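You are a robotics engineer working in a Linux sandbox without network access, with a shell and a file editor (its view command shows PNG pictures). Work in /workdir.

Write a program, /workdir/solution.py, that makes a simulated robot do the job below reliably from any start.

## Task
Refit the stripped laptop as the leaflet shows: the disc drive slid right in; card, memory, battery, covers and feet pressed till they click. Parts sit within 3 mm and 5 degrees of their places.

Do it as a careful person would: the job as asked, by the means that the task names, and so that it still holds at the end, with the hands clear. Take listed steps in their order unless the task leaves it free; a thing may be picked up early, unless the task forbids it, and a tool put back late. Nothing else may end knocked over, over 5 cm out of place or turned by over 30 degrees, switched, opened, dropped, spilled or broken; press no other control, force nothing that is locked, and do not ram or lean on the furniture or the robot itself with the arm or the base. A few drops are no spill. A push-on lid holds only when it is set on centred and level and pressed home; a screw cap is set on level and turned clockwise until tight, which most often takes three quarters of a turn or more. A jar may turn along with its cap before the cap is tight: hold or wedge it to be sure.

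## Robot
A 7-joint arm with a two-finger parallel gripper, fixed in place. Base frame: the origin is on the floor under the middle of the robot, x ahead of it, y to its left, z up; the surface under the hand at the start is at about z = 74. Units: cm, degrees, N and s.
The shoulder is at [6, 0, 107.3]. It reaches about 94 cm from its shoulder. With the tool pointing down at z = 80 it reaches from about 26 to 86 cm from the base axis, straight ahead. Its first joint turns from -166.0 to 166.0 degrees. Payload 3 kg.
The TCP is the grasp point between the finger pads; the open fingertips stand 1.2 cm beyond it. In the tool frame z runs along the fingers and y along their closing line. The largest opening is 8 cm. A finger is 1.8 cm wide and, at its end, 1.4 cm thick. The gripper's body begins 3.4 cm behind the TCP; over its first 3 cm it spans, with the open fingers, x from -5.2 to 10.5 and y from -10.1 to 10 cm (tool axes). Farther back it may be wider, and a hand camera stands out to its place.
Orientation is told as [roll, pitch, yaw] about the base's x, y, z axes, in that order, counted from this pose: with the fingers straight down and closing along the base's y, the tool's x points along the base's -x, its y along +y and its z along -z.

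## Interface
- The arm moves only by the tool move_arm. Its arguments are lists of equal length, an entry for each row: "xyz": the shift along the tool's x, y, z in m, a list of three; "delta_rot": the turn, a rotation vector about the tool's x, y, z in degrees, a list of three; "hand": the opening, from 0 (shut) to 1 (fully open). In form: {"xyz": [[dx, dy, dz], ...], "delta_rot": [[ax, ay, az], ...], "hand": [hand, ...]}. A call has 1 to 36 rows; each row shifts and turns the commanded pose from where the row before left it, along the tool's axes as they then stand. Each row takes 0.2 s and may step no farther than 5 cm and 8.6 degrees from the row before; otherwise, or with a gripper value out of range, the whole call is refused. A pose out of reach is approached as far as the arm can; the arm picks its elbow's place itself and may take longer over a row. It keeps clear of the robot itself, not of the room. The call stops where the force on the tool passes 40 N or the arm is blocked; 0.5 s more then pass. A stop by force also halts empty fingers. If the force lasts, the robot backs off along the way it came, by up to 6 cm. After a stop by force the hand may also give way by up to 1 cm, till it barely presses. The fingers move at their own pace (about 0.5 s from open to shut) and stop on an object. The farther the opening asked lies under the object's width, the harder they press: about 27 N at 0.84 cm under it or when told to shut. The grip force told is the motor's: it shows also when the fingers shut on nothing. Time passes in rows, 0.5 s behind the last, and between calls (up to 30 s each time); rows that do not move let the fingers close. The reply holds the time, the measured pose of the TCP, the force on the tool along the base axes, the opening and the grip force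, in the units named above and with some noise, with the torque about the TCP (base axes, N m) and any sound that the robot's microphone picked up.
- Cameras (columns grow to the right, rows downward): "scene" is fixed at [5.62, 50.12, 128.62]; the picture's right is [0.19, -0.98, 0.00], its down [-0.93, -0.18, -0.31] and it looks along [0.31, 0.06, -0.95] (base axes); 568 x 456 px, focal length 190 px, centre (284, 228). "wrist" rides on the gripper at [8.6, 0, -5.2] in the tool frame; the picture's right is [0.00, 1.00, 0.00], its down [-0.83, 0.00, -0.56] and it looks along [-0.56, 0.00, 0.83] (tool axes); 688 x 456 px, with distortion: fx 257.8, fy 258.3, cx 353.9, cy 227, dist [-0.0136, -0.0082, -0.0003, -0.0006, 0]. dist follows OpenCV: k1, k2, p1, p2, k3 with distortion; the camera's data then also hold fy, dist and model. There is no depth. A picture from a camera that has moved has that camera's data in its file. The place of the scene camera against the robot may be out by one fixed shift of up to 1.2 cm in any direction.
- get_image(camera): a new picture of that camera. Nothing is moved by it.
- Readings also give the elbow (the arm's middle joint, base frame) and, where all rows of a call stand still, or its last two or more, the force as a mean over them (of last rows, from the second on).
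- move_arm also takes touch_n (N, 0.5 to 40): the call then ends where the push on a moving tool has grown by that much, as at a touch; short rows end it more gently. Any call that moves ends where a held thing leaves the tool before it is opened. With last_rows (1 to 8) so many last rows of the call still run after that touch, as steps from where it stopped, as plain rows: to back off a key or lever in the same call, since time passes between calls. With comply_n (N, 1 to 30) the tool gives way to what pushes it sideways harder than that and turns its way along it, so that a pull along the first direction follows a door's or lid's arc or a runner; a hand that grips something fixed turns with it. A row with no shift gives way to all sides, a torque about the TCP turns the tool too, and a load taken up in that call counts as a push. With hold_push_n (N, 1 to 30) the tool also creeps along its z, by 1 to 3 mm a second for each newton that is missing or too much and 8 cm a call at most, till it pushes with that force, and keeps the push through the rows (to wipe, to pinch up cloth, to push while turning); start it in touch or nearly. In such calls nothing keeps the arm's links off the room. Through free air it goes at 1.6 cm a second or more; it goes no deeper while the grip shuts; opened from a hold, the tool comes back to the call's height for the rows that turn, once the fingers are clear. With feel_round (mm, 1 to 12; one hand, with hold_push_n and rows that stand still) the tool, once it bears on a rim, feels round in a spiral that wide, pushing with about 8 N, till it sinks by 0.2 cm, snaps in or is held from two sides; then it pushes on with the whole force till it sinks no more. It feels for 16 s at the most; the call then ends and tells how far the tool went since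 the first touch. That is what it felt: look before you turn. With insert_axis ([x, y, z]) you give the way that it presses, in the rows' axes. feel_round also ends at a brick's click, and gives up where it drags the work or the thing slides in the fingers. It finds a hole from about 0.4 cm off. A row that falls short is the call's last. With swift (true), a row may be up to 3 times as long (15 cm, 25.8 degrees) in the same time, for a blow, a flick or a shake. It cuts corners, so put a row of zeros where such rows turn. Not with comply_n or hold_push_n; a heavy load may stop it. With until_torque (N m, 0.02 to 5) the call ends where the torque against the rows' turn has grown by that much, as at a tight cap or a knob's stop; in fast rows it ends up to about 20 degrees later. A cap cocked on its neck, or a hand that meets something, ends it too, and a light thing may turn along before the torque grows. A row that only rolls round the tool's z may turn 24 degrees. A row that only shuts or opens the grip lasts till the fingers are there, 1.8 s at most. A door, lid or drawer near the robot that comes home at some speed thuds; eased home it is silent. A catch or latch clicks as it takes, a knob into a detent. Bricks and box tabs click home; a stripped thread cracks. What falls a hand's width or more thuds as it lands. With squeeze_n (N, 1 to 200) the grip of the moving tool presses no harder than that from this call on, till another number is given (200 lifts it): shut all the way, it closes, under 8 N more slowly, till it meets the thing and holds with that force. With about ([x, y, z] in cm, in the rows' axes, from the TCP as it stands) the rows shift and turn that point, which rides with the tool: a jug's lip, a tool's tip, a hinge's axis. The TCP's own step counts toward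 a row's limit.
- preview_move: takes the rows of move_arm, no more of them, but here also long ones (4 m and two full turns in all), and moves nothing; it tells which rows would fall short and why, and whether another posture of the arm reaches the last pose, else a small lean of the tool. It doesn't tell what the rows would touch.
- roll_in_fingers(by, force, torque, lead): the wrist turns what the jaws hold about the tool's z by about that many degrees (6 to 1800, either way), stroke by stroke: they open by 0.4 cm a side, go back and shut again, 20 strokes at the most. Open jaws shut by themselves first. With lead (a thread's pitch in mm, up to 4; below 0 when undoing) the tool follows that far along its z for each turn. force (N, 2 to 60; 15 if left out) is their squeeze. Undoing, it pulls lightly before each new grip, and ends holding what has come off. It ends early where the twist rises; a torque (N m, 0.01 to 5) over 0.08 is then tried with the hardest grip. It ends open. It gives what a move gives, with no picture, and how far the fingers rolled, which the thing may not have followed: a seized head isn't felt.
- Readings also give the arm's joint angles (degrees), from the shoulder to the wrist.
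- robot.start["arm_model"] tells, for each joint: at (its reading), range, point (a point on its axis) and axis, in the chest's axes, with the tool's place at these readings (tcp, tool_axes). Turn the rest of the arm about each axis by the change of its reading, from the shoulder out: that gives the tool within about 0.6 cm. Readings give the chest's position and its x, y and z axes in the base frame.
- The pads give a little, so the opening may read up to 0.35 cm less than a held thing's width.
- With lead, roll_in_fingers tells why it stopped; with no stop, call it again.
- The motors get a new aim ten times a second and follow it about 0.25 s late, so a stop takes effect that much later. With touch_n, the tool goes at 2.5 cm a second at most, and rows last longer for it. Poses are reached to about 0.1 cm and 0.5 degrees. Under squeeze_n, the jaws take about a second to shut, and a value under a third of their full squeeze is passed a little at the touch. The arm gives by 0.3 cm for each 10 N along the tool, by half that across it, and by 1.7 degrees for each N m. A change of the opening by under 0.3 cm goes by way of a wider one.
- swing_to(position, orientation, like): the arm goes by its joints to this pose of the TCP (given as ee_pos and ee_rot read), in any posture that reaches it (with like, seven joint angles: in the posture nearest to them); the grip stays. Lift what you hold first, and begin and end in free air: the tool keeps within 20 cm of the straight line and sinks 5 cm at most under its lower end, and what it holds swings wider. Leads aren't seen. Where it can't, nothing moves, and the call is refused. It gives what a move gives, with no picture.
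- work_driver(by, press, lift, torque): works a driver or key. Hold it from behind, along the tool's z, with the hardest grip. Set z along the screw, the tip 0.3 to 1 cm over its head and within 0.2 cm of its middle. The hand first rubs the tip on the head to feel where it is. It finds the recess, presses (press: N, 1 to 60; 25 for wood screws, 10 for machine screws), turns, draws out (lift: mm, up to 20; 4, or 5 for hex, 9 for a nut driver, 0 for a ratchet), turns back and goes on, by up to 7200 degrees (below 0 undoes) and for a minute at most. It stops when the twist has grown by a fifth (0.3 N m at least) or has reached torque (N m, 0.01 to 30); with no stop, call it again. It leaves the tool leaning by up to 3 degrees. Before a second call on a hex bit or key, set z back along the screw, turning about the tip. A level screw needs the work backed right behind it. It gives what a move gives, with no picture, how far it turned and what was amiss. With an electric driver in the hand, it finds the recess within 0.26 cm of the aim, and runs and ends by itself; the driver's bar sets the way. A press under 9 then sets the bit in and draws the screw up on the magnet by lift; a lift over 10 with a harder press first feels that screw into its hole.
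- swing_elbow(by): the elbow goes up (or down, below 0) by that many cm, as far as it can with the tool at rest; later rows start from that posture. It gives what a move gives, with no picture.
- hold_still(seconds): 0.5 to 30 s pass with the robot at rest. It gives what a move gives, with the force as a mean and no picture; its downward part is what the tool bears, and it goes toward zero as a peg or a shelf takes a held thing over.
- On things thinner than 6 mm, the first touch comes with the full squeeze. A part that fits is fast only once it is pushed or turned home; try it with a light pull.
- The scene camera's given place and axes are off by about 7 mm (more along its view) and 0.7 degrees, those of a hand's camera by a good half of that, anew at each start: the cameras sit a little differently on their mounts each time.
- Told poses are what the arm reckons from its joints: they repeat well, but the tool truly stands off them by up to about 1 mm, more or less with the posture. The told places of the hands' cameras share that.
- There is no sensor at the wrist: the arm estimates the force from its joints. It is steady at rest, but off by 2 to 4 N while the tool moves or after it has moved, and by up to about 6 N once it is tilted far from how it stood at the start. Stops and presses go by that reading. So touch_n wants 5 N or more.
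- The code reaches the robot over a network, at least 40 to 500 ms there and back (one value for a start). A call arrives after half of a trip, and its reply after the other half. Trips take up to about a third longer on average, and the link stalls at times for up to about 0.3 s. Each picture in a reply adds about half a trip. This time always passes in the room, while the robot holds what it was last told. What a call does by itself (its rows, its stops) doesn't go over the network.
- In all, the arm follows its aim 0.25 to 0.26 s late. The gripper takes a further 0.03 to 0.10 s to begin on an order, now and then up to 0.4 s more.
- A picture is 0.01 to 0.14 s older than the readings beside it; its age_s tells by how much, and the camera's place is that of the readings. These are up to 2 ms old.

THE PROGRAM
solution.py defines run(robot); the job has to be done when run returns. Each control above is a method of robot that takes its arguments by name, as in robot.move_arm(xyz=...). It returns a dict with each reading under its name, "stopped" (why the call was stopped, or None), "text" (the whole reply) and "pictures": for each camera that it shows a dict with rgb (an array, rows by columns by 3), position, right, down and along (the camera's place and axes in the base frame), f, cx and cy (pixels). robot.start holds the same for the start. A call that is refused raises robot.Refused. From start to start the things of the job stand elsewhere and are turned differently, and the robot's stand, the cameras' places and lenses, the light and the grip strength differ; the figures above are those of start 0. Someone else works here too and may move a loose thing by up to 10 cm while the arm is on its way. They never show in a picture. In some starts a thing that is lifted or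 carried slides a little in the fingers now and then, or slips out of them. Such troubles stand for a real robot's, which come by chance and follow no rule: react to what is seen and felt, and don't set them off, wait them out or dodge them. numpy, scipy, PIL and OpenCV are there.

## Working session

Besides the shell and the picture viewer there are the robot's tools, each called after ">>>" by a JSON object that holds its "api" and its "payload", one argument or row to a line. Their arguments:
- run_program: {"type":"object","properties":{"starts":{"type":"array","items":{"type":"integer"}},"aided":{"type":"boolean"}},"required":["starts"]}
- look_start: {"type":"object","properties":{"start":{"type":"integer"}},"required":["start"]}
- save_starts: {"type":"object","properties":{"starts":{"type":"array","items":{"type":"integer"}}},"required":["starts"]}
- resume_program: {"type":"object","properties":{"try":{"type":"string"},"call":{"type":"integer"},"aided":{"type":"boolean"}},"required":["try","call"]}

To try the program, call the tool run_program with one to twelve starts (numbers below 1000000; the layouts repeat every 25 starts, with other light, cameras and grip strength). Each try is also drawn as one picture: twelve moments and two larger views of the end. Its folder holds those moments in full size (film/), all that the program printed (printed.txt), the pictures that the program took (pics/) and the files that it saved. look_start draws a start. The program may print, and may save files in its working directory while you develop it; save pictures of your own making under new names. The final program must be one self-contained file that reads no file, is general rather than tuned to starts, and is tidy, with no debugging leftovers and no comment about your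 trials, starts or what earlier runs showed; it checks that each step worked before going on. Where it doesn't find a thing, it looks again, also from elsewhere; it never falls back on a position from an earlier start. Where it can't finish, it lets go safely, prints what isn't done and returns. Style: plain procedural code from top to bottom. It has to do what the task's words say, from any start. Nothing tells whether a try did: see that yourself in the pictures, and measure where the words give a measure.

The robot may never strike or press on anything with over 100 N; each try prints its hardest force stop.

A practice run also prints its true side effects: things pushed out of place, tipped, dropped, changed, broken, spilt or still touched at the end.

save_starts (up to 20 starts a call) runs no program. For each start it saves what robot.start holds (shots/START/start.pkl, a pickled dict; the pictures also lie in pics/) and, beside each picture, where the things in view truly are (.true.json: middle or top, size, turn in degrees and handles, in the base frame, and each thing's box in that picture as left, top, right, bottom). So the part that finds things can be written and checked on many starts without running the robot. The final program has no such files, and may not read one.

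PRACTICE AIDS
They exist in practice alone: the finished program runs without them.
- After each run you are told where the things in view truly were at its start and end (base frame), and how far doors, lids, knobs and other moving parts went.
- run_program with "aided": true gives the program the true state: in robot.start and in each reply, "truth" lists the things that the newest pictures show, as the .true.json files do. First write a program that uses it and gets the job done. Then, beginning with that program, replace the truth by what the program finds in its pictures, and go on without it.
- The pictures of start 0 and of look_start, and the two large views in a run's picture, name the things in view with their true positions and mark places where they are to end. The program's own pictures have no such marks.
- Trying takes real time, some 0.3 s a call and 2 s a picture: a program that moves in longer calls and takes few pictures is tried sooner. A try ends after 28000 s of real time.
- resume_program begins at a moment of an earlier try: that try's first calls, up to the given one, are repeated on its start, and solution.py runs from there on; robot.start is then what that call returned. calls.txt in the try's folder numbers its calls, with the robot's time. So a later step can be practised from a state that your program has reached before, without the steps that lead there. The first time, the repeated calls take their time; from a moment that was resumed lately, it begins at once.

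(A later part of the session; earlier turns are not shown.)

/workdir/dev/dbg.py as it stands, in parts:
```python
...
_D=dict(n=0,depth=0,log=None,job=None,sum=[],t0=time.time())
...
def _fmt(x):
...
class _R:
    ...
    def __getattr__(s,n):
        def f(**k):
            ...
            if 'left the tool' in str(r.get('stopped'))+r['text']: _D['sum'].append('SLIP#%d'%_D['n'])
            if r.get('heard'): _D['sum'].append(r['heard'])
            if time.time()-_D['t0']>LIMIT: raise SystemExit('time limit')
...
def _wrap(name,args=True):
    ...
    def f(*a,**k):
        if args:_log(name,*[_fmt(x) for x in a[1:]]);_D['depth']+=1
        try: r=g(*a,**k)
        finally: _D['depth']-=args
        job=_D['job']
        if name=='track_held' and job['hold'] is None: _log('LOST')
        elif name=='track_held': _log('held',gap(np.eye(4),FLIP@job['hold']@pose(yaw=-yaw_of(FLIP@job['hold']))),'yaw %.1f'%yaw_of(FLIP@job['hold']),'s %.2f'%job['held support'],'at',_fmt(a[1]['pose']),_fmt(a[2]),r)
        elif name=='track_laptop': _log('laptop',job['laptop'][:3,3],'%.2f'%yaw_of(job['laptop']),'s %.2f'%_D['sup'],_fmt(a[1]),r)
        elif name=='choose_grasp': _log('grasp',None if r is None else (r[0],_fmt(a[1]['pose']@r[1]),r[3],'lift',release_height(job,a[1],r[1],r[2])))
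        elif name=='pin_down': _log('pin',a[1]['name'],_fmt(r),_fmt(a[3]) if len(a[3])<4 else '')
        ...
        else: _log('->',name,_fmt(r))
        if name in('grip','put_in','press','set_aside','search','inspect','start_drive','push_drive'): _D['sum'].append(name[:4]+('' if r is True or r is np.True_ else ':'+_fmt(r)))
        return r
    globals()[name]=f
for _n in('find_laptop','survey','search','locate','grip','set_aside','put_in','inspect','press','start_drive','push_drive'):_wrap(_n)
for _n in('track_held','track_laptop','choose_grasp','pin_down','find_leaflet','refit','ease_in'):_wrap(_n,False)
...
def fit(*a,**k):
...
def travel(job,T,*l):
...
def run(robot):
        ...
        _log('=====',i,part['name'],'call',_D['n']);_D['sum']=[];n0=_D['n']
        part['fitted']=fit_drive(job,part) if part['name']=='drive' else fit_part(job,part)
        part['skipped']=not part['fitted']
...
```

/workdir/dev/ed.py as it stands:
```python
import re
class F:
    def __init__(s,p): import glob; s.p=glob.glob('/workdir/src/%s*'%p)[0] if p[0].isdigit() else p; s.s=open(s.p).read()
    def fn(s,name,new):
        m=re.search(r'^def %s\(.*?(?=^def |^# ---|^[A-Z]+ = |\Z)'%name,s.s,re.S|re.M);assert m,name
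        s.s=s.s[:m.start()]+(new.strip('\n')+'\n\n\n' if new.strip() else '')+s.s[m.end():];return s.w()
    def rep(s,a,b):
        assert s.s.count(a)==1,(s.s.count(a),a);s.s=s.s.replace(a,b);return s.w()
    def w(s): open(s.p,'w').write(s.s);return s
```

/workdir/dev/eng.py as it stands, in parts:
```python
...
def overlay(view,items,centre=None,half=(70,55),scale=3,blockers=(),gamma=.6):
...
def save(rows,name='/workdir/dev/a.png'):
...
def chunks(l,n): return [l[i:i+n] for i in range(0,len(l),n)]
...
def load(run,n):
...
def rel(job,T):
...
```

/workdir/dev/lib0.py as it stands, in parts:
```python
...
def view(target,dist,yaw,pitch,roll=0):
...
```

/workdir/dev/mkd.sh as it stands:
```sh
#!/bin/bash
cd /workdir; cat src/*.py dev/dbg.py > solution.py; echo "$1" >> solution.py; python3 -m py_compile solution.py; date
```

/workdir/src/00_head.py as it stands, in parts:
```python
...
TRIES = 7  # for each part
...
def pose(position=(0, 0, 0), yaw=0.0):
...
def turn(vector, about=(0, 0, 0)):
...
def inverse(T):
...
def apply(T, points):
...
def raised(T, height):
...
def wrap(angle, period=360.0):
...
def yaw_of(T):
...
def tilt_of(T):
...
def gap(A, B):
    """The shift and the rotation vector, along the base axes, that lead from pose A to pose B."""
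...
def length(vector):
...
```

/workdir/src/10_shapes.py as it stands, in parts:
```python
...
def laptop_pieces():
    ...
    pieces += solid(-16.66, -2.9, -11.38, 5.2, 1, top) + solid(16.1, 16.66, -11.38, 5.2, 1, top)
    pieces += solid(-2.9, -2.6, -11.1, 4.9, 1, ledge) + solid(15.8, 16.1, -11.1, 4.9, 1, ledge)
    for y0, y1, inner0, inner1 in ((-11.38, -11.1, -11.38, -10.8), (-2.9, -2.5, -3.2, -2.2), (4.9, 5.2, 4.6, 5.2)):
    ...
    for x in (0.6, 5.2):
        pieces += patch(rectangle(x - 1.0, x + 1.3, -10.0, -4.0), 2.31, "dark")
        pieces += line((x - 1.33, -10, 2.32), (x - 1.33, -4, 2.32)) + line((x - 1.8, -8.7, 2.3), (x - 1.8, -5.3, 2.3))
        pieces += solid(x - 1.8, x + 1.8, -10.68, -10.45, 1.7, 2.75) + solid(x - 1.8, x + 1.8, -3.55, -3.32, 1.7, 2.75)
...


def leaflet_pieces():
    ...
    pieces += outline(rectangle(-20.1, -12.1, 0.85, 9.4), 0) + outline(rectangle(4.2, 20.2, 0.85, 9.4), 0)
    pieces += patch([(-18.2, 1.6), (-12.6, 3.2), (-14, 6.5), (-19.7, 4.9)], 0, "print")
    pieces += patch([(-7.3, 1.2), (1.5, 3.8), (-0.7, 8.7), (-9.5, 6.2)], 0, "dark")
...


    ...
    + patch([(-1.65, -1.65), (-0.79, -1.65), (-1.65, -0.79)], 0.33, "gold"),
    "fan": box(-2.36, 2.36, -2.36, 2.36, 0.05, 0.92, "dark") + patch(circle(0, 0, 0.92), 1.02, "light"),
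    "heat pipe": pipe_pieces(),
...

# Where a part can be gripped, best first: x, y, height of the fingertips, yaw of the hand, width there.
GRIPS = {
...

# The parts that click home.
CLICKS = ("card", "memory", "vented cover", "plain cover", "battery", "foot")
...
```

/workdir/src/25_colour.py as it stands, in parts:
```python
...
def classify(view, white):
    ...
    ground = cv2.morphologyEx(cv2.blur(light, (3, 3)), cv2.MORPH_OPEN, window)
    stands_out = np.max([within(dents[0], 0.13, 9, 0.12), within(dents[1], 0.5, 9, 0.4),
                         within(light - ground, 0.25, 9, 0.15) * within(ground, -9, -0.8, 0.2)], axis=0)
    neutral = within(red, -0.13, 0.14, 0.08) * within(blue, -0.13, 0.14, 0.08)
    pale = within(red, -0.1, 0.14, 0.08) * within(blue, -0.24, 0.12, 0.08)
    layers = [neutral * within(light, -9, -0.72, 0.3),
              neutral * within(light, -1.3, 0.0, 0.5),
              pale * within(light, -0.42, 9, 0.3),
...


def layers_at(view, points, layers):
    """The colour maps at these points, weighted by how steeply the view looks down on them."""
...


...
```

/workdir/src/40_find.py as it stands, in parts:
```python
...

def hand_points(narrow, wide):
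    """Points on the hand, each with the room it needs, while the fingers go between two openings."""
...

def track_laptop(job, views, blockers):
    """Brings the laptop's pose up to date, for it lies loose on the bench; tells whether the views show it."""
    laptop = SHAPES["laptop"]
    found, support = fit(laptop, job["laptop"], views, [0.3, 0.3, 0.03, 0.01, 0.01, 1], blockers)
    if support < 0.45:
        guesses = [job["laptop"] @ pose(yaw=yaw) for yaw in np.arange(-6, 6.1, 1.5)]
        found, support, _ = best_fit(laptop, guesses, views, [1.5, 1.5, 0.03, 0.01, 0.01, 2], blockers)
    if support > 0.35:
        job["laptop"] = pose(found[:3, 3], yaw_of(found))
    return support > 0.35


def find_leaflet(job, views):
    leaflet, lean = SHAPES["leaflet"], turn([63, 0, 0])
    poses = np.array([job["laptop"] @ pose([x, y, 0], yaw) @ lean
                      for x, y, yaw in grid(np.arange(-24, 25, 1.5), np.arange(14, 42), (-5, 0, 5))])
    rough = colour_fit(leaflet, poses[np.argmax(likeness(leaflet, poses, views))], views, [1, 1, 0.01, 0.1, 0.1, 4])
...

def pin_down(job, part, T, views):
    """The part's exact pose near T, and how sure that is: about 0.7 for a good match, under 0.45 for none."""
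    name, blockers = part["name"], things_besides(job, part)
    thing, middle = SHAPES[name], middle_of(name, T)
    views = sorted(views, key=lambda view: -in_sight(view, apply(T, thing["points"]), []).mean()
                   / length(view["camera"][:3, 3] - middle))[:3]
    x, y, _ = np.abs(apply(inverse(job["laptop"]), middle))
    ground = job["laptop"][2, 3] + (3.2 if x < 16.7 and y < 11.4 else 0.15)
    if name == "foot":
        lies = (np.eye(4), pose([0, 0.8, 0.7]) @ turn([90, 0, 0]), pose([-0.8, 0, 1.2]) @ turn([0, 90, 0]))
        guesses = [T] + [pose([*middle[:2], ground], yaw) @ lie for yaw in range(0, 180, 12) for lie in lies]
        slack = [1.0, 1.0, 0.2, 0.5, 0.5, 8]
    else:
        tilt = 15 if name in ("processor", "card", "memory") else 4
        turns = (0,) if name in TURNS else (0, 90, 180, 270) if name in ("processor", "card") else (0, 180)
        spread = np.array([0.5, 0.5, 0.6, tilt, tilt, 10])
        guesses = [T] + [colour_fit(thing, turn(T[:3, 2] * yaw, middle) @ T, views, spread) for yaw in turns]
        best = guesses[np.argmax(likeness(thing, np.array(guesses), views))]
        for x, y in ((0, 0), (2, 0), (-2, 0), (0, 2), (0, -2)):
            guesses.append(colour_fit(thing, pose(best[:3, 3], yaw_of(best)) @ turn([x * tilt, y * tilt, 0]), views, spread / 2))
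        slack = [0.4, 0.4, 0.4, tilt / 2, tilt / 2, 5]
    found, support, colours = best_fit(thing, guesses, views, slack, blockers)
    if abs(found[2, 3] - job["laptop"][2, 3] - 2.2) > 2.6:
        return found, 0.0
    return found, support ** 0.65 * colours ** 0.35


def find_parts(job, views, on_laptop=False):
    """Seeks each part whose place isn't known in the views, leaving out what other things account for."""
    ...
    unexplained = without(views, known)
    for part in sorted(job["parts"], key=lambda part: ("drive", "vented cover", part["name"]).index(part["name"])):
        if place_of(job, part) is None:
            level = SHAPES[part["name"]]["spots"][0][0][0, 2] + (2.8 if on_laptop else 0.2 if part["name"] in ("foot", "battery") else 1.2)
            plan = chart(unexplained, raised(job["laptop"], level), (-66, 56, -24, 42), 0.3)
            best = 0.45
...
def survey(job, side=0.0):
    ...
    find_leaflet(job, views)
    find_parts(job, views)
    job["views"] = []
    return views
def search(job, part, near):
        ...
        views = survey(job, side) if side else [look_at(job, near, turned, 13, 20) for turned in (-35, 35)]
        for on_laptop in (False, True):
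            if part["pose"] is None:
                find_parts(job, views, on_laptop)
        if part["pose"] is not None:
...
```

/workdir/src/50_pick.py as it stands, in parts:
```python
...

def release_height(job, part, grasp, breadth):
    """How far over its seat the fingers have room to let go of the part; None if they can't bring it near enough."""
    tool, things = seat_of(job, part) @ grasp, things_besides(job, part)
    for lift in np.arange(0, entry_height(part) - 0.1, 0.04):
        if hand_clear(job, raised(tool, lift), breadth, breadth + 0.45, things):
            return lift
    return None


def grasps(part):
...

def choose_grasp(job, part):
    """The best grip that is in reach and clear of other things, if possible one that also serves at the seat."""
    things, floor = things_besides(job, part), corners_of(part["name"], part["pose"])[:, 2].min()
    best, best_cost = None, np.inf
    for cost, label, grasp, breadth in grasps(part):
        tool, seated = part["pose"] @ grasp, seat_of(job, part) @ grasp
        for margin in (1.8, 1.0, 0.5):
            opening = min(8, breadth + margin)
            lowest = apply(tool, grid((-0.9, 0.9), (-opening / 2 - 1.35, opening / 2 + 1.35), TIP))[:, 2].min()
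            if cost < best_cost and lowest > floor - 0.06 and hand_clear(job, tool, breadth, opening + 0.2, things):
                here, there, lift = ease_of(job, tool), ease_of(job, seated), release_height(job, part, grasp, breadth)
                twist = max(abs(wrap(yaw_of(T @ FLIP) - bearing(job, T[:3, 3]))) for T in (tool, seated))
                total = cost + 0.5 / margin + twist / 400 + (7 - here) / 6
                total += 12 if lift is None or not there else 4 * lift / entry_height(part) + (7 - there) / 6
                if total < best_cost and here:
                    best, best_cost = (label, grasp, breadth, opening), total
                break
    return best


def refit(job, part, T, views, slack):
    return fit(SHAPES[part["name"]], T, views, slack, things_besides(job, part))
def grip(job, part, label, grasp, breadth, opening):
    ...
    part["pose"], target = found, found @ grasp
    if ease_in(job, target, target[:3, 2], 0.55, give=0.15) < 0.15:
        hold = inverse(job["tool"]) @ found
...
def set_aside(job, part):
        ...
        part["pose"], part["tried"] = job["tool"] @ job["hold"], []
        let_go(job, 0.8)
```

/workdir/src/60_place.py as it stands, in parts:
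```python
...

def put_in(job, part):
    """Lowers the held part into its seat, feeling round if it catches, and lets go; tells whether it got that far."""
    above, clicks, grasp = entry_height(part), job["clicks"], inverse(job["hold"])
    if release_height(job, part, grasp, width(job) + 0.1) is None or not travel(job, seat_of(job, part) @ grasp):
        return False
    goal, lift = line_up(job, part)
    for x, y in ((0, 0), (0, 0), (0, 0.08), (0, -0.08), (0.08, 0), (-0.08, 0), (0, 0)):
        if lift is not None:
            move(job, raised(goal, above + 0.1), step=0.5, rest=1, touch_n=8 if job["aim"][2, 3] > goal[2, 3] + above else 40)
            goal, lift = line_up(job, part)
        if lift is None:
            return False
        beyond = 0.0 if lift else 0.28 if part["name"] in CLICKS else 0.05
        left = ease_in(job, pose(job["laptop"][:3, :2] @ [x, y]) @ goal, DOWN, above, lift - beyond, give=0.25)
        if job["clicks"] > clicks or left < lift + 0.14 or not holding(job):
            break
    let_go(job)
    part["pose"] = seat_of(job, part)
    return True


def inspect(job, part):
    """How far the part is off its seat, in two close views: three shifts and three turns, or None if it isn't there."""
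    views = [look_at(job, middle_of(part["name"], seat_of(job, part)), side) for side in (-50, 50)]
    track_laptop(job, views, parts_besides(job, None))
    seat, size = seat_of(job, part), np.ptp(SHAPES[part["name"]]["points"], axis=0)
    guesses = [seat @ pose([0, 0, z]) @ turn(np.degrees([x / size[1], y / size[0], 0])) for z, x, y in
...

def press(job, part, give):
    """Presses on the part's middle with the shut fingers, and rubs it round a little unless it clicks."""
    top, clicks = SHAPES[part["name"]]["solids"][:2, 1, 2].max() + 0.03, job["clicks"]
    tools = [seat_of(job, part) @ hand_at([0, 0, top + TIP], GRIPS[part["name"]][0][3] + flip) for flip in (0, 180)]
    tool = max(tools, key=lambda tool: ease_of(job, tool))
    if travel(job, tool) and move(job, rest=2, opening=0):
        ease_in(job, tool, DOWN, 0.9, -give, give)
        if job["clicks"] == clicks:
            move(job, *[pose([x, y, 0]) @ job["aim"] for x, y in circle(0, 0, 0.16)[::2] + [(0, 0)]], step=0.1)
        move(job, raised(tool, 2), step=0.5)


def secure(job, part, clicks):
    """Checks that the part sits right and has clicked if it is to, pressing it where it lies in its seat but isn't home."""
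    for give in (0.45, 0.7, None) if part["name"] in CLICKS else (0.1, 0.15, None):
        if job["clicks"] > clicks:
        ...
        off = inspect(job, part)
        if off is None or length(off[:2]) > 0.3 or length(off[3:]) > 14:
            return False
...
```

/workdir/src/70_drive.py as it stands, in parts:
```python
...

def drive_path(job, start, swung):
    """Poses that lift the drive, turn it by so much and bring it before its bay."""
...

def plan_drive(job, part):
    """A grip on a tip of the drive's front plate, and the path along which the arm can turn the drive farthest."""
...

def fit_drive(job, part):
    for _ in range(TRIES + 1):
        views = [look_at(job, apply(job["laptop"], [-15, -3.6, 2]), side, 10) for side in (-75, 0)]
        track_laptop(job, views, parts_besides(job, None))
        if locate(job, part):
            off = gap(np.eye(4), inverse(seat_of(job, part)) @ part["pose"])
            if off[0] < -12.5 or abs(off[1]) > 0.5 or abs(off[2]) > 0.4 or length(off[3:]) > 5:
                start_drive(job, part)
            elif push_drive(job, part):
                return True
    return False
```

View /workdir/dev/a.png

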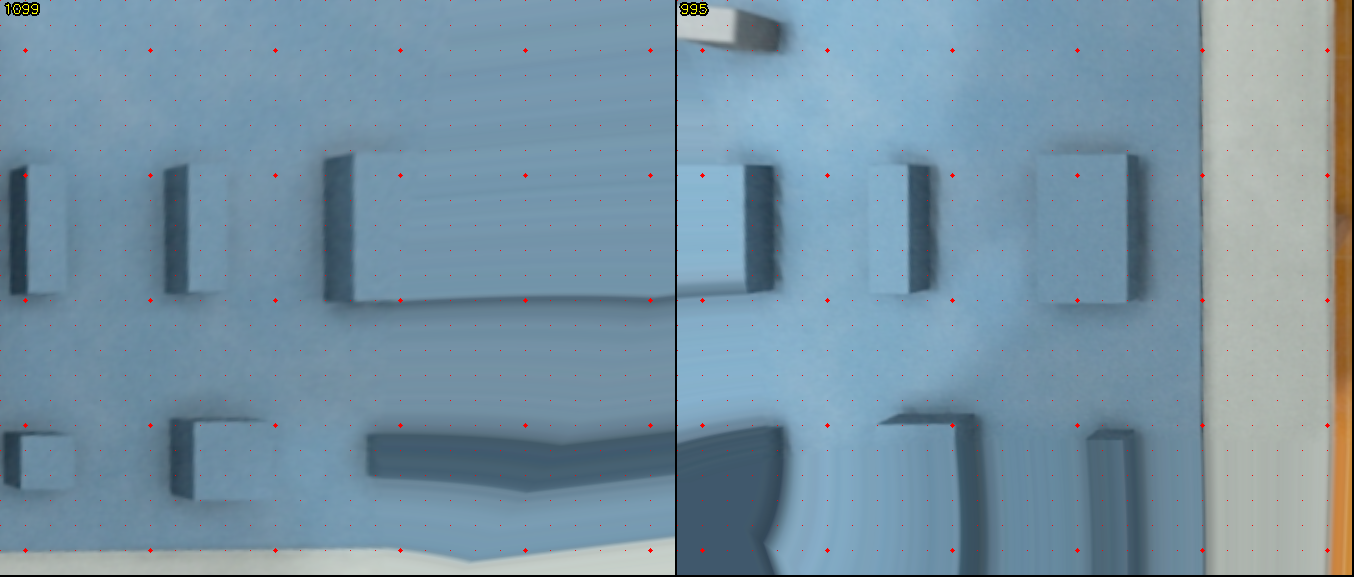

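```bash
cd /workdir && python3 - <<'E'
import json,pickle,numpy as np,collections
D=collections.defaultdict(list)
for s in range(25):
    T=json.load(open(f'shots/{s}/pics/000_scene.true.json'))['things']
    H=[t for t in T if t['name']=='heat pipe'][0]
    a=np.radians(H['yaw']);R=np.array([[np.cos(a),np.sin(a)],[-np.sin(a),np.cos(a)]])
    L=np.array(H['centre'][:2])-R.T@[-31.3,15.25]
    for t in T:
        p=R@(np.array(t['centre'][:2])-L); y=int((t['yaw']-H['yaw']+180)%360-180)
        if any(w in t['name'] for w in('foot','battery','drive')):continue
        n=t['name']+(str(int(p[0]>27.5)) if 'memory' in t['name'] else '')
        D[n].append((s,*p,y,t['tilt'],t['centre'][2]-74))
for n,r in D.items():
    r=np.array(r);m=np.median(r,0);print(n,m[1:].round(1),' '.join('%d:(%.1f,%.1f,%d%s)'%(q[0],*(q[1:4]-m[1:4]),',t%d'%q[4] if q[4] else '') for q in r if np.abs(q[1:4]-m[1:4]).max()>.35))
E
```

```text
laptop processor [ 24.2 -12.2   0.    0.    1.5] 0:(-0.2,0.7,-11) 1:(1.3,-0.2,2,t29) 2:(-0.3,-0.2,2) 3:(0.0,4.6,2) 4:(-0.6,0.6,-5) 5:(0.4,-0.1,-3) 6:(0.1,0.0,-7) 7:(1.1,-0.1,-2,t30) 8:(0.2,1.0,-7) 9:(0.4,0.1,-2) 10:(0.3,0.4,-8) 11:(-0.4,2.2,4,t21) 13:(0.6,-0.1,10) 14:(1.6,-0.4,-7,t24) 15:(0.1,0.3,-1) 16:(-0.2,4.0,2) 17:(0.1,1.4,0,t32) 18:(0.0,-0.2,7) 19:(1.2,-0.3,2,t29) 20:(-0.1,0.8,6) 21:(-0.8,-0.1,1) 22:(-1.0,-0.1,0) 24:(-0.8,0.1,-1)
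heat pipe [-31.3  15.2   0.    0.    1.9] 
laptop fan [ 31.5 -12.2   0.    0.    1.8] 2:(-0.2,0.2,1) 4:(0.4,0.6,4) 9:(-0.3,0.4,5) 13:(-0.3,0.1,3) 19:(0.1,0.3,-4) 24:(-0.5,0.4,2)
small solid-state disk [38.2 -2.8 90.   0.   1.7] 1:(-0.3,0.2,-2) 3:(0.0,0.1,-1) 5:(-0.4,-0.7,-4) 17:(-0.1,-0.1,1) 18:(-0.3,0.1,-1) 20:(-0.6,0.0,3)
wireless card [ 38.8 -12.1   0.    0.    1.5] 0:(0.4,1.1,-3,t37) 1:(-1.0,-0.6,14,t35) 2:(-0.4,0.3,-10) 3:(-1.1,-0.2,0,t37) 5:(-0.1,0.0,-1) 6:(0.1,0.6,-7) 7:(0.8,-0.1,-1) 8:(0.3,-0.1,-10) 10:(-0.3,2.5,15) 11:(-1.2,0.1,-1,t33) 12:(0.4,1.6,2,t26) 13:(-2.1,0.1,-4) 14:(-0.4,-0.5,-1) 15:(-0.1,0.7,4) 16:(-1.1,-0.4,1,t35) 17:(0.5,1.5,-1,t30) 18:(-2.2,-0.1,-3) 19:(-0.1,-0.6,-2) 20:(0.7,0.3,3) 22:(0.1,1.6,5,t27) 23:(0.5,-0.8,1) 24:(0.0,0.3,8)
laptop memory stick0 [24.1 -2.8  0.   0.   1.4] 0:(-0.3,0.4,-12) 1:(-0.4,-1.4,0) 2:(0.1,-1.1,1) 3:(-0.6,2.6,5) 4:(0.4,-0.8,15) 5:(0.0,-2.1,4) 6:(0.0,-0.3,-5) 7:(0.1,0.2,-9) 8:(1.0,5.5,-16,t9) 9:(0.9,2.9,-10,t16) 10:(-0.5,1.8,-1) 11:(-0.2,1.1,3) 12:(0.2,-1.8,12) 13:(0.7,3.0,-13,t16) 14:(-0.6,-1.1,-6) 15:(-0.2,-1.6,3) 16:(0.1,1.7,-2) 17:(0.9,4.4,-16,t11) 20:(0.3,0.6,3) 21:(-0.5,-0.6,6) 22:(-0.1,-2.5,5) 23:(-0.4,-1.3,-2) 24:(0.1,-1.3,8)
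laptop memory stick1 [30.5 -2.   0.   0.   1.4] 0:(-0.5,0.2,12) 1:(0.1,-2.2,-2) 2:(-0.4,-0.7,-2) 3:(-0.6,2.9,5,t13) 4:(-0.0,0.6,-2) 5:(0.2,0.4,0) 6:(-0.8,2.3,13,t15) 7:(-0.1,-0.8,0) 8:(0.2,2.9,-2,t13) 9:(-0.3,2.7,1,t14) 10:(0.1,-0.8,0) 11:(0.1,-2.1,2) 12:(0.6,2.3,-8,t15) 13:(0.4,0.5,-1) 14:(0.4,-1.8,12) 15:(0.0,-0.7,0) 16:(-0.1,-1.3,-6) 17:(-0.0,-0.7,0) 18:(-0.4,-0.1,6) 19:(-0.8,2.0,13,t17) 20:(0.4,4.6,-4,t10) 21:(0.4,-0.8,-9) 22:(0.1,-0.1,-25) 23:(0.1,0.0,-18) 24:(-0.2,2.5,8,t14)
vented bay cover [-28.2   6.2   0.    0.    1.8] 0:(-0.1,-0.1,-4) 2:(0.1,0.3,3) 3:(0.1,-0.9,1) 5:(-0.3,0.1,1) 7:(-0.3,1.1,-1) 10:(-0.3,0.2,-3) 12:(0.3,0.7,-2) 13:(0.3,0.8,0) 18:(0.1,-0.9,-2) 22:(-0.5,0.8,-3)
plain bay cover [30.2 13.   0.   0.   1.8] 5:(0.0,0.1,-3) 7:(-0.2,-0.8,3) 8:(0.4,0.1,-3) 15:(-0.4,-1.0,0) 19:(-0.2,-0.8,0) 21:(0.3,0.2,-2)
stripped laptop [-0.   0.   0.   0.   1.6] 
leaflet [ 3.1 34.7  2.5  0.  13.3] 2:(5.8,-1.8,0) 9:(-1.0,-0.3,0) 15:(-2.5,0.3,0) 17:(1.0,1.9,1)
```

```bash
cd /workdir && cp -r src src_v1 && python3 - <<'E'
exec(open('dev/ed.py').read())
f=F('10')
a=f.s.index('# Where a part can be gripped');b=f.s.index('# The parts that click home')
f.s=f.s[:a]+'''# Where a part can be gripped, best first: x, y, height of the fingertips for a full grip, yaw of the hand, width there.
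GRIPS = {
    "processor": [(0, 0, -0.47, 0, 3.5), (0, 0, -0.47, 90, 3.5)],
    "fan": [(0, 0, 0.12, 90, 4.8), (0, 0, 0.12, 0, 4.8)],
    "heat pipe": [(0.1, 0, 0.1, 0, 3.6), (0, -1.0, 0, 90, 5.7), (9.4, 2.6, 0.2, 0, 1.0), (12, 2.6, 0.2, 0, 1.0)],
    "card": [(0, 0, -0.46, 90, 2.7), (0, 0, -0.46, 0, 3.0)],
    "memory": [(0, 0, -0.48, 90, 3.0), (0, 0, -0.48, 0, 6.76)],
    "disk": [(0, 0, 0.05, 0, 5.4)],
    "vented cover": [(0, 0, 0.27, 0, 1.4)],
    "plain cover": [(0, 0, 0.27, 0, 1.4)],
    "battery": [(0, 0, 0.8, 0, 4.75)],
    "foot": [(0, 0, 0.62, 90, 2.4), (0, 0, 0.62, 0, 1.4)],
}

'''+f.s[b:];f.w()
f.rep('''    pieces += solid(-2.9, -2.6, -11.1, 4.9, 1, ledge)''','''    pieces += line(*[(-16.67, y, z) for y, z in ((-10.05, 1.47), (-10.05, 2.85), (2.85, 2.85), (2.85, 1.47), (-10.05, 1.47))])
    pieces += solid(-2.9, 16.1, -11.1, 4.9, 1, 1.7) + solid(-1.26, 2.86, -0.85, 3.25, 1, 1.96) + solid(4.65, 7.95, -2, 1.4, 1, 2.2)
    pieces += solid(-2.9, -2.6, -11.1, 4.9, 1, ledge)''')
f.rep('''        pieces += patch(rectangle(x - 1.0, x + 1.3, -10.0, -4.0), 2.31, "dark")
''','''        pieces += patch(rectangle(x - 1.0, x + 1.3, -10.0, -4.0), 2.31, "dark") + solid(x - 1.8, x + 1.8, -10.5, -3.5, 1, 2.3)
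''')
f=F('50')
f.fn('release_height','''
def release_height(job, part, grasp, breadth):
    """How far over its seat the fingers have room to let go of the part; None if they can't bring it near enough."""
    tool, things = seat_of(job, part) @ grasp, things_besides(job, part)
    for lift in np.arange(0, 1.3, 0.04):
        if hand_clear(job, raised(tool, lift - 0.02), breadth, breadth + 0.3, things):
            return lift
    return None
''')
f.fn('grasps','''
def grasps(part, at_seat):
    """Ways to grip the part, best first: a cost, a label, the tool's pose in the part's frame, and the width.

    A part is carried in a full grip; one that lies at its seat is better taken by the fingertips, to set it deeper.
    """
    ways = []
    for rank, (x, y, tip, yaw, breadth) in enumerate(GRIPS[part["name"]]):
        for flip, short in grid((0, 180), (0, 0.25, 0.5)):
            slope = np.degrees(np.arcsin((part["pose"] @ pose(yaw=yaw + flip))[2, 1]))
            failures = sum(1 + (short == other) for same, other in part["tried"] if same == rank)
            for roll in {0.0, -slope / 2, -slope} if 3 < abs(slope) < 42 else {0.0}:
                for pitch in (0, 10, -10, 20, -20, 30, -30, 47, -47):
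                    height = tip + short + 0.9 * abs(np.sin(np.radians(pitch))) - breadth / 2 * abs(np.sin(np.radians(roll)))
                    grasp = pose([x, y, 0], yaw + flip) @ turn([roll, 0, 0]) @ backed(hand_at([0, 0, height], 0, pitch), TIP)
                    cost = rank + abs(pitch) / 8 + abs(roll) / 4 + short * (1 if at_seat else 10) + 2 * failures
                    ways.append((cost, (rank, short), grasp, breadth))
    return sorted(ways, key=lambda way: way[0])
''')
f.fn('choose_grasp','''
def choose_grasp(job, part):
    """The best grip that is in reach and clear of other things, if possible one that also serves at the seat."""
    things = things_besides(job, part)
    floor = min(corners_of(part["name"], part["pose"])[:, 2].min(), job["laptop"][2, 3] + 0.45)
    best, best_cost = None, np.inf
    for cost, label, grasp, breadth in grasps(part, length(gap(part["pose"], seat_of(job, part))[:2]) < 2):
        tool, seated = part["pose"] @ grasp, seat_of(job, part) @ grasp
        for margin in (1.8, 1.0, 0.6, 0.3):
            opening = min(8, breadth + margin)
            lowest = apply(tool, grid((-0.9, 0.9), (-opening / 2 - 1.35, opening / 2 + 1.35), TIP))[:, 2].min()
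            if cost < best_cost and lowest > floor - 0.06 and hand_clear(job, tool, breadth, opening + 0.2 * margin, things):
                here, there, lift = ease_of(job, tool), ease_of(job, seated), release_height(job, part, grasp, breadth)
                twist = max(abs(wrap(yaw_of(T @ FLIP) - bearing(job, T[:3, 3]))) for T in (tool, seated))
                total = cost + 1 / margin + twist / 400 + (7 - here) / 6
                total += 14 if lift is None or not there else 4 * lift / entry_height(part) + (7 - there) / 6
                if total < best_cost and here:
                    best, best_cost = (label, grasp, breadth, opening), total
                break
    return best
''')
f.rep('''    if ease_in(job, target, target[:3, 2], 0.55, give=0.15) < 0.15:''','''    spare = 0.5 - label[1]
    if ease_in(job, target, target[:3, 2], 0.55 + spare / 2, give=0.15) < 0.15 + 0.8 * spare:''')
f.fn('let_go','''
def let_go(job):
    """Eases off, opens the fingers as far as they have room and draws them off."""
    if job["aim"][2, 3] < job["tool"][2, 3] - 0.15:
        move(job, raised(job["aim"], job["tool"][2, 3] - job["aim"][2, 3] - 0.08), step=0.3)
    things, tool = things_besides(job, job["held"]), raised(job["tool"], 0.05)
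    margins = [margin for margin in (0.7, 1.1, 1.6) if hand_clear(job, tool, width(job) + 0.1, width(job) + margin + 0.1, things)]
    move(job, rest=3, opening=width(job) + max(margins, default=0.4))
    move(job, backed(job["aim"], 2.2), step=0.5)
    job["hold"] = None
''')
f.rep('let_go(job, 0.8)','let_go(job)')
f=F('60')
f.fn('put_in','''
def put_in(job, part):
    """Lowers the held part into its seat, feeling round if it catches, and lets go; tells whether it got that far."""
    clicks, grasp = job["clicks"], inverse(job["hold"])
    if release_height(job, part, grasp, width(job) + 0.1) is None or not travel(job, seat_of(job, part) @ grasp):
        return False
    goal, lift = line_up(job, part)
    snug = -0.08 if part["name"] == "battery" else 0.0
    for x, y in ((0, 0), (0, 0), (0.1, 0), (-0.1, 0), (0, 0.1), (0, -0.1), (0, 0)):
        if lift is not None:
            hover = raised(goal, max(entry_height(part), lift + 0.2) + 0.1)
            move(job, hover, step=0.5, rest=1, touch_n=8 if job["aim"][2, 3] > hover[2, 3] else 40)
            goal, lift = line_up(job, part)
        if lift is None:
            return False
        goal, above = pose(job["laptop"][:3, :2] @ [x, y]) @ goal, max(entry_height(part), lift + 0.2)
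        beyond = 0.0 if lift else 0.28 if part["name"] in CLICKS else 0.05
        left = ease_in(job, pose(-job["laptop"][:3, 1] * snug) @ goal, DOWN, above, lift - beyond, give=0.25)
        if job["clicks"] > clicks or left < max(lift + 0.14, entry_height(part) - 0.7) or not holding(job):
            break
    if snug:
        move(job, pose(job["laptop"][:3, 1] * 2 * snug) @ job["aim"], step=0.1)
    let_go(job)
    part["pose"] = seat_of(job, part)
    return True
''')
f.fn('press','''
def press(job, part, give):
    """Presses on the part's middle with the shut fingers; unless it clicks, they rub it toward its seat and round it."""
    top, clicks = SHAPES[part["name"]]["solids"][:2, 1, 2].max() + 0.03, job["clicks"]
    tools = [seat_of(job, part) @ hand_at([0, 0, top + TIP], GRIPS[part["name"]][0][3] + flip) for flip in (0, 180)]
    tool = max(tools, key=lambda tool: ease_of(job, tool))
    off = gap(seat_of(job, part), part["pose"])[:3]
    if travel(job, tool) and move(job, rest=2, opening=0):
        ease_in(job, pose(off * [1, 1, 0]) @ tool, DOWN, max(0.0, off[2]) + 0.5, -give, give)
        if job["clicks"] == clicks:
            rub = [job["laptop"][:3, :2] @ [y, -x] - off * [1, 1, 0] for x, y in (2 * circle(0, 0, 0.22))[:21:2] + [(0, 0)]]
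            move(job, *[pose(shift) @ job["aim"] for shift in rub], step=0.1)
        move(job, raised(job["aim"], 2.5), step=0.5)
''')
f.rep('length(off[:2]) > 0.3 or length(off[3:]) > 14','length(off[:2]) > 0.5 or length(off[3:5]) > 18 or abs(off[5]) > 6')
f.rep('(0.1, 0.15, None)','(0.15, 0.2, None)')
f=F('70')
f.fn('drive_path','').fn('plan_drive','').fn('start_drive','''
def drag(job, part, point, path):
    """Presses the open fingertips on the drive at this point of its top and slides it through the level poses of the path."""
    start, things = part["pose"], things_besides(job, part)
    height = job["laptop"][2, 3] + 1.5 if tilt_of(start) > 3 else start[2, 3]
    best, best_ease = None, 0.0
    for yaw in range(0, 360, 30):
        touch = hand_at([*point, 1.28 + TIP], yaw)
        tools = [pose([*T[:2, 3], height], yaw_of(T)) @ touch for T in [start] + path]
        if all(hand_clear(job, tool, 8, 8.6, things) for tool in tools):
            ease = posture(job, *way_down(job, tools[0], CRUISE), *tools)[1] / (1 + abs(touch[:2, 1] @ point))
            if ease > best_ease:
                best, best_ease = tools, ease
    if best is None or not travel(job, *best) or not move(job, rest=1, opening=8):
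        return False
    ease_in(job, best[0], DOWN, 0.3, -0.6, give=0.6)
    depth = best[0][2, 3] - job["tool"][2, 3] + 0.6
    hold = inverse(best[0]) @ pose([*start[:2, 3], height], yaw_of(start))
    move(job, *[raised(tool, -depth) for tool in best], step=0.3)
    part["pose"] = job["tool"] @ hold
    move(job, raised(job["tool"], 2), step=0.5)
    return True


def line_up_drive(job, part):
    """Slides the drive to where it has room to turn, turns it, and brings it before its bay."""
    yaw, needed = yaw_of(part["pose"]), wrap(yaw_of(job["laptop"]) - yaw_of(part["pose"]))
    clear, before = apply(job["laptop"], [-26.8, -8.6, 0]), job["laptop"] @ pose([-24.6, -3.8, 0])
    if tilt_of(part["pose"]) > 3:
        uphill = part["pose"][2, :2] / length(part["pose"][2, :2])
        return drag(job, part, 2.5 * uphill, [pose(clear, yaw)])
    if abs(needed) < 6:
        return drag(job, part, np.zeros(2), [before])
    return (drag(job, part, np.zeros(2), [pose(clear, yaw + a) for a in np.linspace(0, needed, 7)] + [before])
            or drag(job, part, np.zeros(2), [pose(clear, yaw + a) for a in np.linspace(0, needed / 2, 4)]))


def start_drive(job, part):
    """Slides one far corner of the drive into the bay and against its wall, and then the other."""
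    corners = ((-17.3, -9.65, 3), (-16.3, -9.7, 3), (-16.2, -10.15, 3), (-16.0, -10.12, 0), (-14.8, -9.98, 0))
    path = [job["laptop"] @ pose([x, y, 0], yaw) @ pose([-6.67, 6.38, 0]) for x, y, yaw in corners]
    return drag(job, part, np.array([-2.5, 0.0]), path)
''')
f.fn('fit_drive','''
def fit_drive(job, part):
    """Takes the drive a step nearer home each time, going by where it is seen to lie."""
    for _ in range(2 * TRIES):
        if not locate(job, part):
            return False
        if length((inverse(job["laptop"]) @ part["pose"])[:2, 3] - [-20, -3.6]) < 6:
            views = [look_at(job, apply(job["laptop"], [-17, -3.6, 2]), side, 10) for side in (-75, 0)]
            track_laptop(job, views, parts_besides(job, None))
            part["pose"] = refit(job, part, part["pose"], views, [0.2, 0.2, 0.05, 0.3, 0.3, 1])[0]
        off = gap(np.eye(4), inverse(seat_of(job, part)) @ part["pose"])
        if off[0] < -15.5 or abs(off[1]) > 1 or length(off[3:]) > 5:
            line_up_drive(job, part)
        elif off[0] < -12:
            start_drive(job, part)
        elif push_drive(job, part):
            return True
    return False
''')
f=F('40')
f.fn('track_laptop','''
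def track_laptop(job, views, blockers):
    """Brings the laptop's pose up to date, for it lies loose on the bench; tells whether the views show it."""
    laptop = dict(SHAPES["laptop"])
    for part in job["parts"]:
        if part["fitted"] and part["name"] == "vented cover":
            laptop["points"] = np.r_[laptop["points"], apply(part["seat"], SHAPES[part["name"]]["points"])]
            laptop["tangents"] = np.r_[laptop["tangents"], SHAPES[part["name"]]["tangents"]]
    found, support = fit(laptop, job["laptop"], views, [0.3, 0.3, 0.03, 0.01, 0.01, 1], blockers)
    if support < 0.45:
        guesses = [job["laptop"] @ pose(yaw=yaw) for yaw in np.arange(-6, 6.1, 1.5)]
        found, support, _ = best_fit(laptop, guesses, views, [1.5, 1.5, 0.03, 0.01, 0.01, 2], blockers)
    if support > 0.35:
        job["laptop"] = pose(found[:3, 3], yaw_of(found))
    return support > 0.35
''')
d=F('dev/dbg.py')
d.rep("'start_drive','push_drive'): _D","'line_up_drive','start_drive','push_drive'): _D").rep("'start_drive','push_drive'):_wrap","'line_up_drive','start_drive','push_drive'):_wrap")
d.rep("            if r.get('heard')","            if 'limit at' in str(r.get('stopped')): _D['sum'].append('FORCE#%d'%_D['n'])\n            if r.get('heard')")
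d.rep("        try: r=g(*a,**k)\n        finally","        h0=_D['job']['hold']\n        try: r=g(*a,**k)\n        finally")
d.rep("        if name=='track_held' and job['hold'] is None","        if name=='track_held' and job['hold'] is not None and h0 is not None and (length(gap(h0,job['hold'])[:3])>.22 or length(gap(h0,job['hold'])[3:])>4): _D['sum'].append('slid#%d%s'%(_D['n'],gap(h0,job['hold'])[[0,2,4]].round(2).tolist()))\n        if name=='track_held' and job['hold'] is None")
d.rep("('' if r is True or r is np.True_ else ':'+_fmt(r))","('' if r is True or r is np.True_ or name in('press','set_aside') else ':'+','.join('%.2g'%round(x,2) for x in r) if isinstance(r,np.ndarray) else ':'+_fmt(r))")
E
sed -n 1,200p src/40_find.py | grep -n "dark" ; dev/mkd.sh "TRIES=3;LIMIT=2400;GO_ON=False"
```

```text
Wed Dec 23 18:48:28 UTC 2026
```

```bash
cd /workdir && python3 - <<'E'
exec(open('dev/ed.py').read())
f=F('25')
f.rep('''    stands_out = np.max([within(dents[0], 0.13, 9, 0.12), within(dents[1], 0.5, 9, 0.4),
                         within(light - ground, 0.25, 9, 0.15) * within(ground, -9, -0.8, 0.2)], axis=0)
''','''    marks = within(light - ground, 0.3, 9, 0.15) * within(ground, -9, -0.8, 0.2)
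    stands_out = np.max([within(dents[0], 0.13, 9, 0.12), within(dents[1], 0.5, 9, 0.4), marks], axis=0)
    stroke = np.ones((len(window) // 8 + 2 | 1,) * 2)
    strokes = cv2.dilate(marks * within(cv2.morphologyEx(light, cv2.MORPH_TOPHAT, stroke), 0.2, 9, 0.15), stroke)
''')
f.rep("neutral * within(light, -1.3, 0.0, 0.5),","neutral * (0.15 + 0.85 * strokes),")
f=F('10')
f.rep('''patch([(-18.2, 1.6), (-12.6, 3.2), (-14, 6.5), (-19.7, 4.9)], 0, "print")''','''patch([(-18.2, 1.6), (-12.6, 3.2), (-14, 6.5), (-19.7, 4.9)], 0, "metal")''')
E
cat > dev/t1.py <<'E'
exec(open('/workdir/dev/eng.py').read())
out=[]
for r,n in (('018_start4',483),('018_start4',1099),('018_start4',22),('018_start21',25)):
    fs=sorted(int(f.split('/v')[-1][:-4]) for f in glob.glob(f'/workdir/runs/{r}/v*.pkl'));n=min(fs,key=lambda k:abs(k-n))
    v=load(r,n);im=overlay(v,[],scale=1);m=v['colours'][::-1,::-1,1][:im.shape[0],:im.shape[1]]
    im[...,0]=np.maximum(im[...,0],m*(m>80));out.append(label(im,n))
save(chunks(out,2))
E
python3 dev/t1.py
```

```text
(no output)
```

View /workdir/dev/a.png

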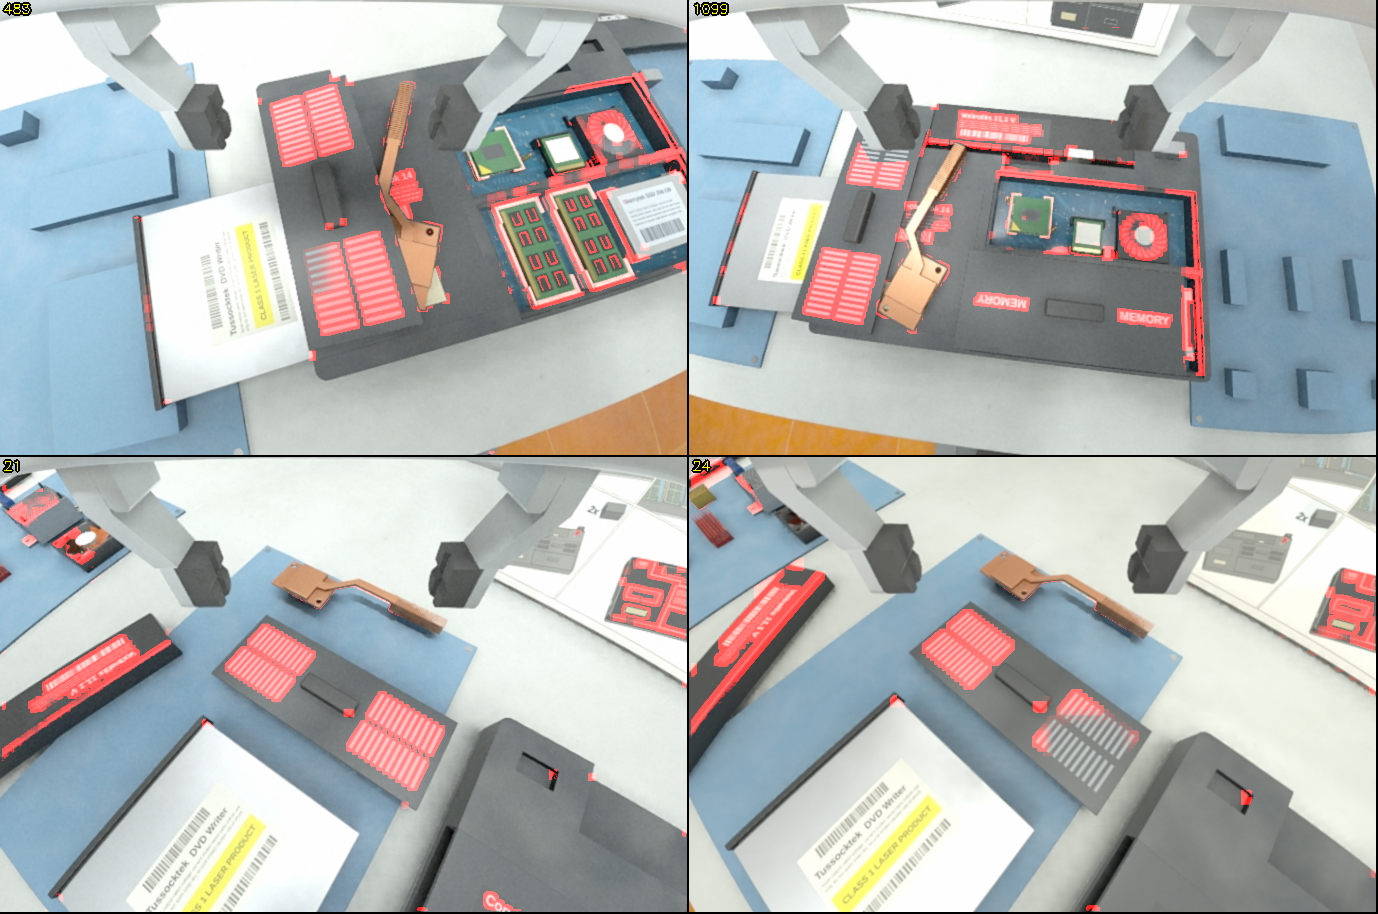

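```bash
cd /workdir && python3 - <<'E'
exec(open('dev/ed.py').read())
f=F('25')
f.rep('''    marks = within(light - ground, 0.3, 9, 0.15) * within(ground, -9, -0.8, 0.2)
    stands_out = np.max([within(dents[0], 0.13, 9, 0.12), within(dents[1], 0.5, 9, 0.4), marks], axis=0)
    stroke = np.ones((len(window) // 8 + 2 | 1,) * 2)
    strokes = cv2.dilate(marks * within(cv2.morphologyEx(light, cv2.MORPH_TOPHAT, stroke), 0.2, 9, 0.15), stroke)
''','''    stands_out = np.max([within(dents[0], 0.13, 9, 0.12), within(dents[1], 0.5, 9, 0.4),
                         within(light - ground, 0.25, 9, 0.15) * within(ground, -9, -0.8, 0.2)], axis=0)
    pen = np.ones((len(window) // 8 + 2 | 1,) * 2)
    strokes = cv2.dilate(within(cv2.morphologyEx(light, cv2.MORPH_TOPHAT, pen), 0.25, 9, 0.15) * within(ground, -9, -0.55, 0.2), pen)
''')
f.rep("def layers_at(",'''def in_clutter(thing):
    """The shape as it is sought on other things, where it need not stand out from its surroundings."""
    return dict(thing, spots=[(*thing["spots"][0][:2], 0.06)] + thing["spots"][1:])


def layers_at(''')
f=F('10')
f.rep('''box(-2.36, 2.36, -2.36, 2.36, 0.05, 0.92, "dark") + patch''','''box(-2.36, 2.36, -2.36, 2.36, 0.05, 0.92, "dark") + paint(circle(0, 0, 1.9), 0.92, "print")
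    + patch''')
f=F('40')
f.fn('pin_down','''
def pin_down(job, part, T, views):
    """The part's exact pose near T, and how sure that is: about 0.7 for a good match, under 0.45 for none."""
    name, middle = part["name"], middle_of(part["name"], T)
    beneath = ground_under(job, part, middle)
    thing = in_clutter(SHAPES[name]) if beneath > 0.5 else SHAPES[name]
    ground, blockers = job["laptop"][2, 3] + beneath, things_besides(job, part)
    views = sorted(views, key=lambda view: -in_sight(view, apply(T, thing["points"]), []).mean()
                   / length(view["camera"][:3, 3] - middle))[:3]
    if name == "foot":
        lies = (np.eye(4), pose([0, 0.8, 0.7]) @ turn([90, 0, 0]), pose([-0.8, 0, 1.2]) @ turn([0, 90, 0]))
        guesses = [T] + [pose([*middle[:2], ground], yaw) @ lie for yaw in range(0, 180, 12) for lie in lies]
        slack = [1.0, 1.0, 0.2, 0.5, 0.5, 8]
    else:
        tilt = 15 if name in ("processor", "card", "memory") else 8 if beneath > 0.5 else 4
        turns = (0,) if name in TURNS else (0, 90, 180, 270) if name in ("processor", "card") else (0, 180)
        spread = np.array([0.5, 0.5, 0.6, tilt, tilt, 10])
        guesses = [T] + [colour_fit(thing, turn(T[:3, 2] * yaw, middle) @ T, views, spread) for yaw in turns]
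        best = guesses[np.argmax(likeness(thing, np.array(guesses), views))]
        for x, y in ((0, 0), (2, 0), (-2, 0), (0, 2), (0, -2)):
            guesses.append(colour_fit(thing, pose(best[:3, 3], yaw_of(best)) @ turn([x * tilt, y * tilt, 0]), views, spread / 2))
        slack = [0.4, 0.4, 0.4, tilt / 2, tilt / 2, 5]
    found, support, colours = best_fit(thing, guesses, views, slack, blockers)
    if abs(found[2, 3] - job["laptop"][2, 3] - 2.2) > 2.6:
        return found, 0.0
    return found, support ** 0.65 * colours ** 0.35
''')
f.rep("def hand_points(",'''def ground_under(job, part, point):
    """How high over the bench the things besides the part stand at this point."""
    heights = [0.15]
    for thing, T in things_besides(job, part):
        local = apply(inverse(T), point)
        for low, high in thing["solids"]:
            if np.all(local[:2] > low[:2] - 0.1) and np.all(local[:2] < high[:2] + 0.1):
                heights.append(apply(T, [*local[:2], high[2]])[2] - job["laptop"][2, 3])
    return max(heights)


def hand_points(''')
f.fn('find_parts','''
def find_part(job, part, views, cluttered=False):
    """Seeks the part in the views: on the free bench, leaving out what other things account for, or else on top of them."""
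    name, thing = part["name"], in_clutter(SHAPES[part["name"]]) if cluttered else SHAPES[part["name"]]
    twins = [(other, T) for other, T in parts_besides(job, part) if other is SHAPES[name]]
    known = [] if job["leaflet"] is None else [(SHAPES["leaflet"], job["leaflet"])]
    unexplained = without(views, known if cluttered else known + things_besides(job, part))
    roughs = []
    for height in (1.8, 3.0) if cluttered else (0.2 if name in ("foot", "battery") else 1.2,):
        plan = chart(unexplained, raised(job["laptop"], height + thing["spots"][0][0][0, 2]), (-66, 56, -24, 42), 0.3)
        roughs += candidates(thing, plan, 16 if name == "foot" else 5)
    best = 0.45
    for score, rough in sorted(roughs, key=lambda rough: -rough[0]):
        if score > 0.25 and best < 0.68:
            found, sure = pin_down(job, part, rough, views)
            ruled_out = part["not at"] + 9 * [middle_of(name, T) for _, T in twins]
            sure -= 0.15 * sum(length(middle_of(name, found) - point) < 1.0 for point in ruled_out)
            if sure > best:
                part["pose"], best = found, sure
    return best
''')
f.rep('''    find_parts(job, views)
    job["views"] = []''','''    for part in sorted(job["parts"], key=lambda part: ("drive", "vented cover", part["name"]).index(part["name"])):
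        if place_of(job, part) is None:
            find_part(job, part, views)
    job["views"] = []''')
f.rep('''        for on_laptop in (False, True):
            if part["pose"] is None:
                find_parts(job, views, on_laptop)''','''        for cluttered in (False, True):
            if part["pose"] is None:
                find_part(job, part, views, cluttered)''')
E
cat > dev/fp.py <<'E'
exec(open('/workdir/dev/eng.py').read())
# usage: fp.py run index n1 n2 .. : search part index in those views
vs=[load(sys.argv[1],n) for n in sys.argv[3:]];job=vs[-1]['job'];part=job['parts'][int(sys.argv[2])];part['not at']=[];part['fitted']=False
_p=pin_down
def pin_down(*a):
    r=_p(*a);o.append('%s %.2f'%(rel(job,r[0])[[0,1,2,5]].round(1),r[1]));return r
for c in (False,True):
    part['pose']=None;o=[];t=time.time();find_part(job,part,vs,c);print(part['name'],c,'%.0fs'%(time.time()-t),*o[:6],'=>',None if part['pose'] is None else rel(job,part['pose']))
if part['pose'] is not None: save([[overlay(v,[(SHAPES[part['name']],part['pose'])],part['pose'][:3,3],half=(110,80),scale=2) for v in vs[:3]]])
E
grep -n "search\|pin.*(v" runs/018_start21/log.txt | grep -A1 "  search " | cut -c1-130 | head -12;  grep -n "search\|pin.*(v" runs/018_start4/log.txt | grep -A1 "  search " | cut -c1-130 | head -6; python3 dev/fp.py 018_start4 8 483 486
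```

```text
272:  search card [ 39.   -14.43  80.06]
296:  -> search False
299:  search card [ 52.18 -24.22  87.98]
322:  -> search False
--
348:  search memory [40.62 -8.77 80.24]
374:  -> search False
377:  search memory [ 52.22 -24.17  87.99]
380:    pin card ([ 21.58  -5.68   3.64 -10.55 -25.89  10.73],0.38) (v369,v372)
--
1086:  search foot [51.37 -4.83 80.71]
1090:    pin foot ([  44.      1.18    1.36   -0.03   89.98 -165.06],0.28) (v1018,v1021)
626:  search vented cover [27.3  47.17 81.57]
629:    pin vented cover ([  -4.52  -12.89    1.08   -0.31    1.38 -168.89],0.15) (v483,v486)
--
810:  search plain cover [36.68 28.55 86.01]
813:    pin vented cover ([  2.1  -22.96   2.71  -8.19   4.81  65.39],0.14) (v627,v630)
--
vented cover False 2s => None
vented cover True 4s [-9.8 -0.4  3.7 89.8] 0.86 => [-9.82 -0.41  3.69 -7.21 -0.44 89.77]
```

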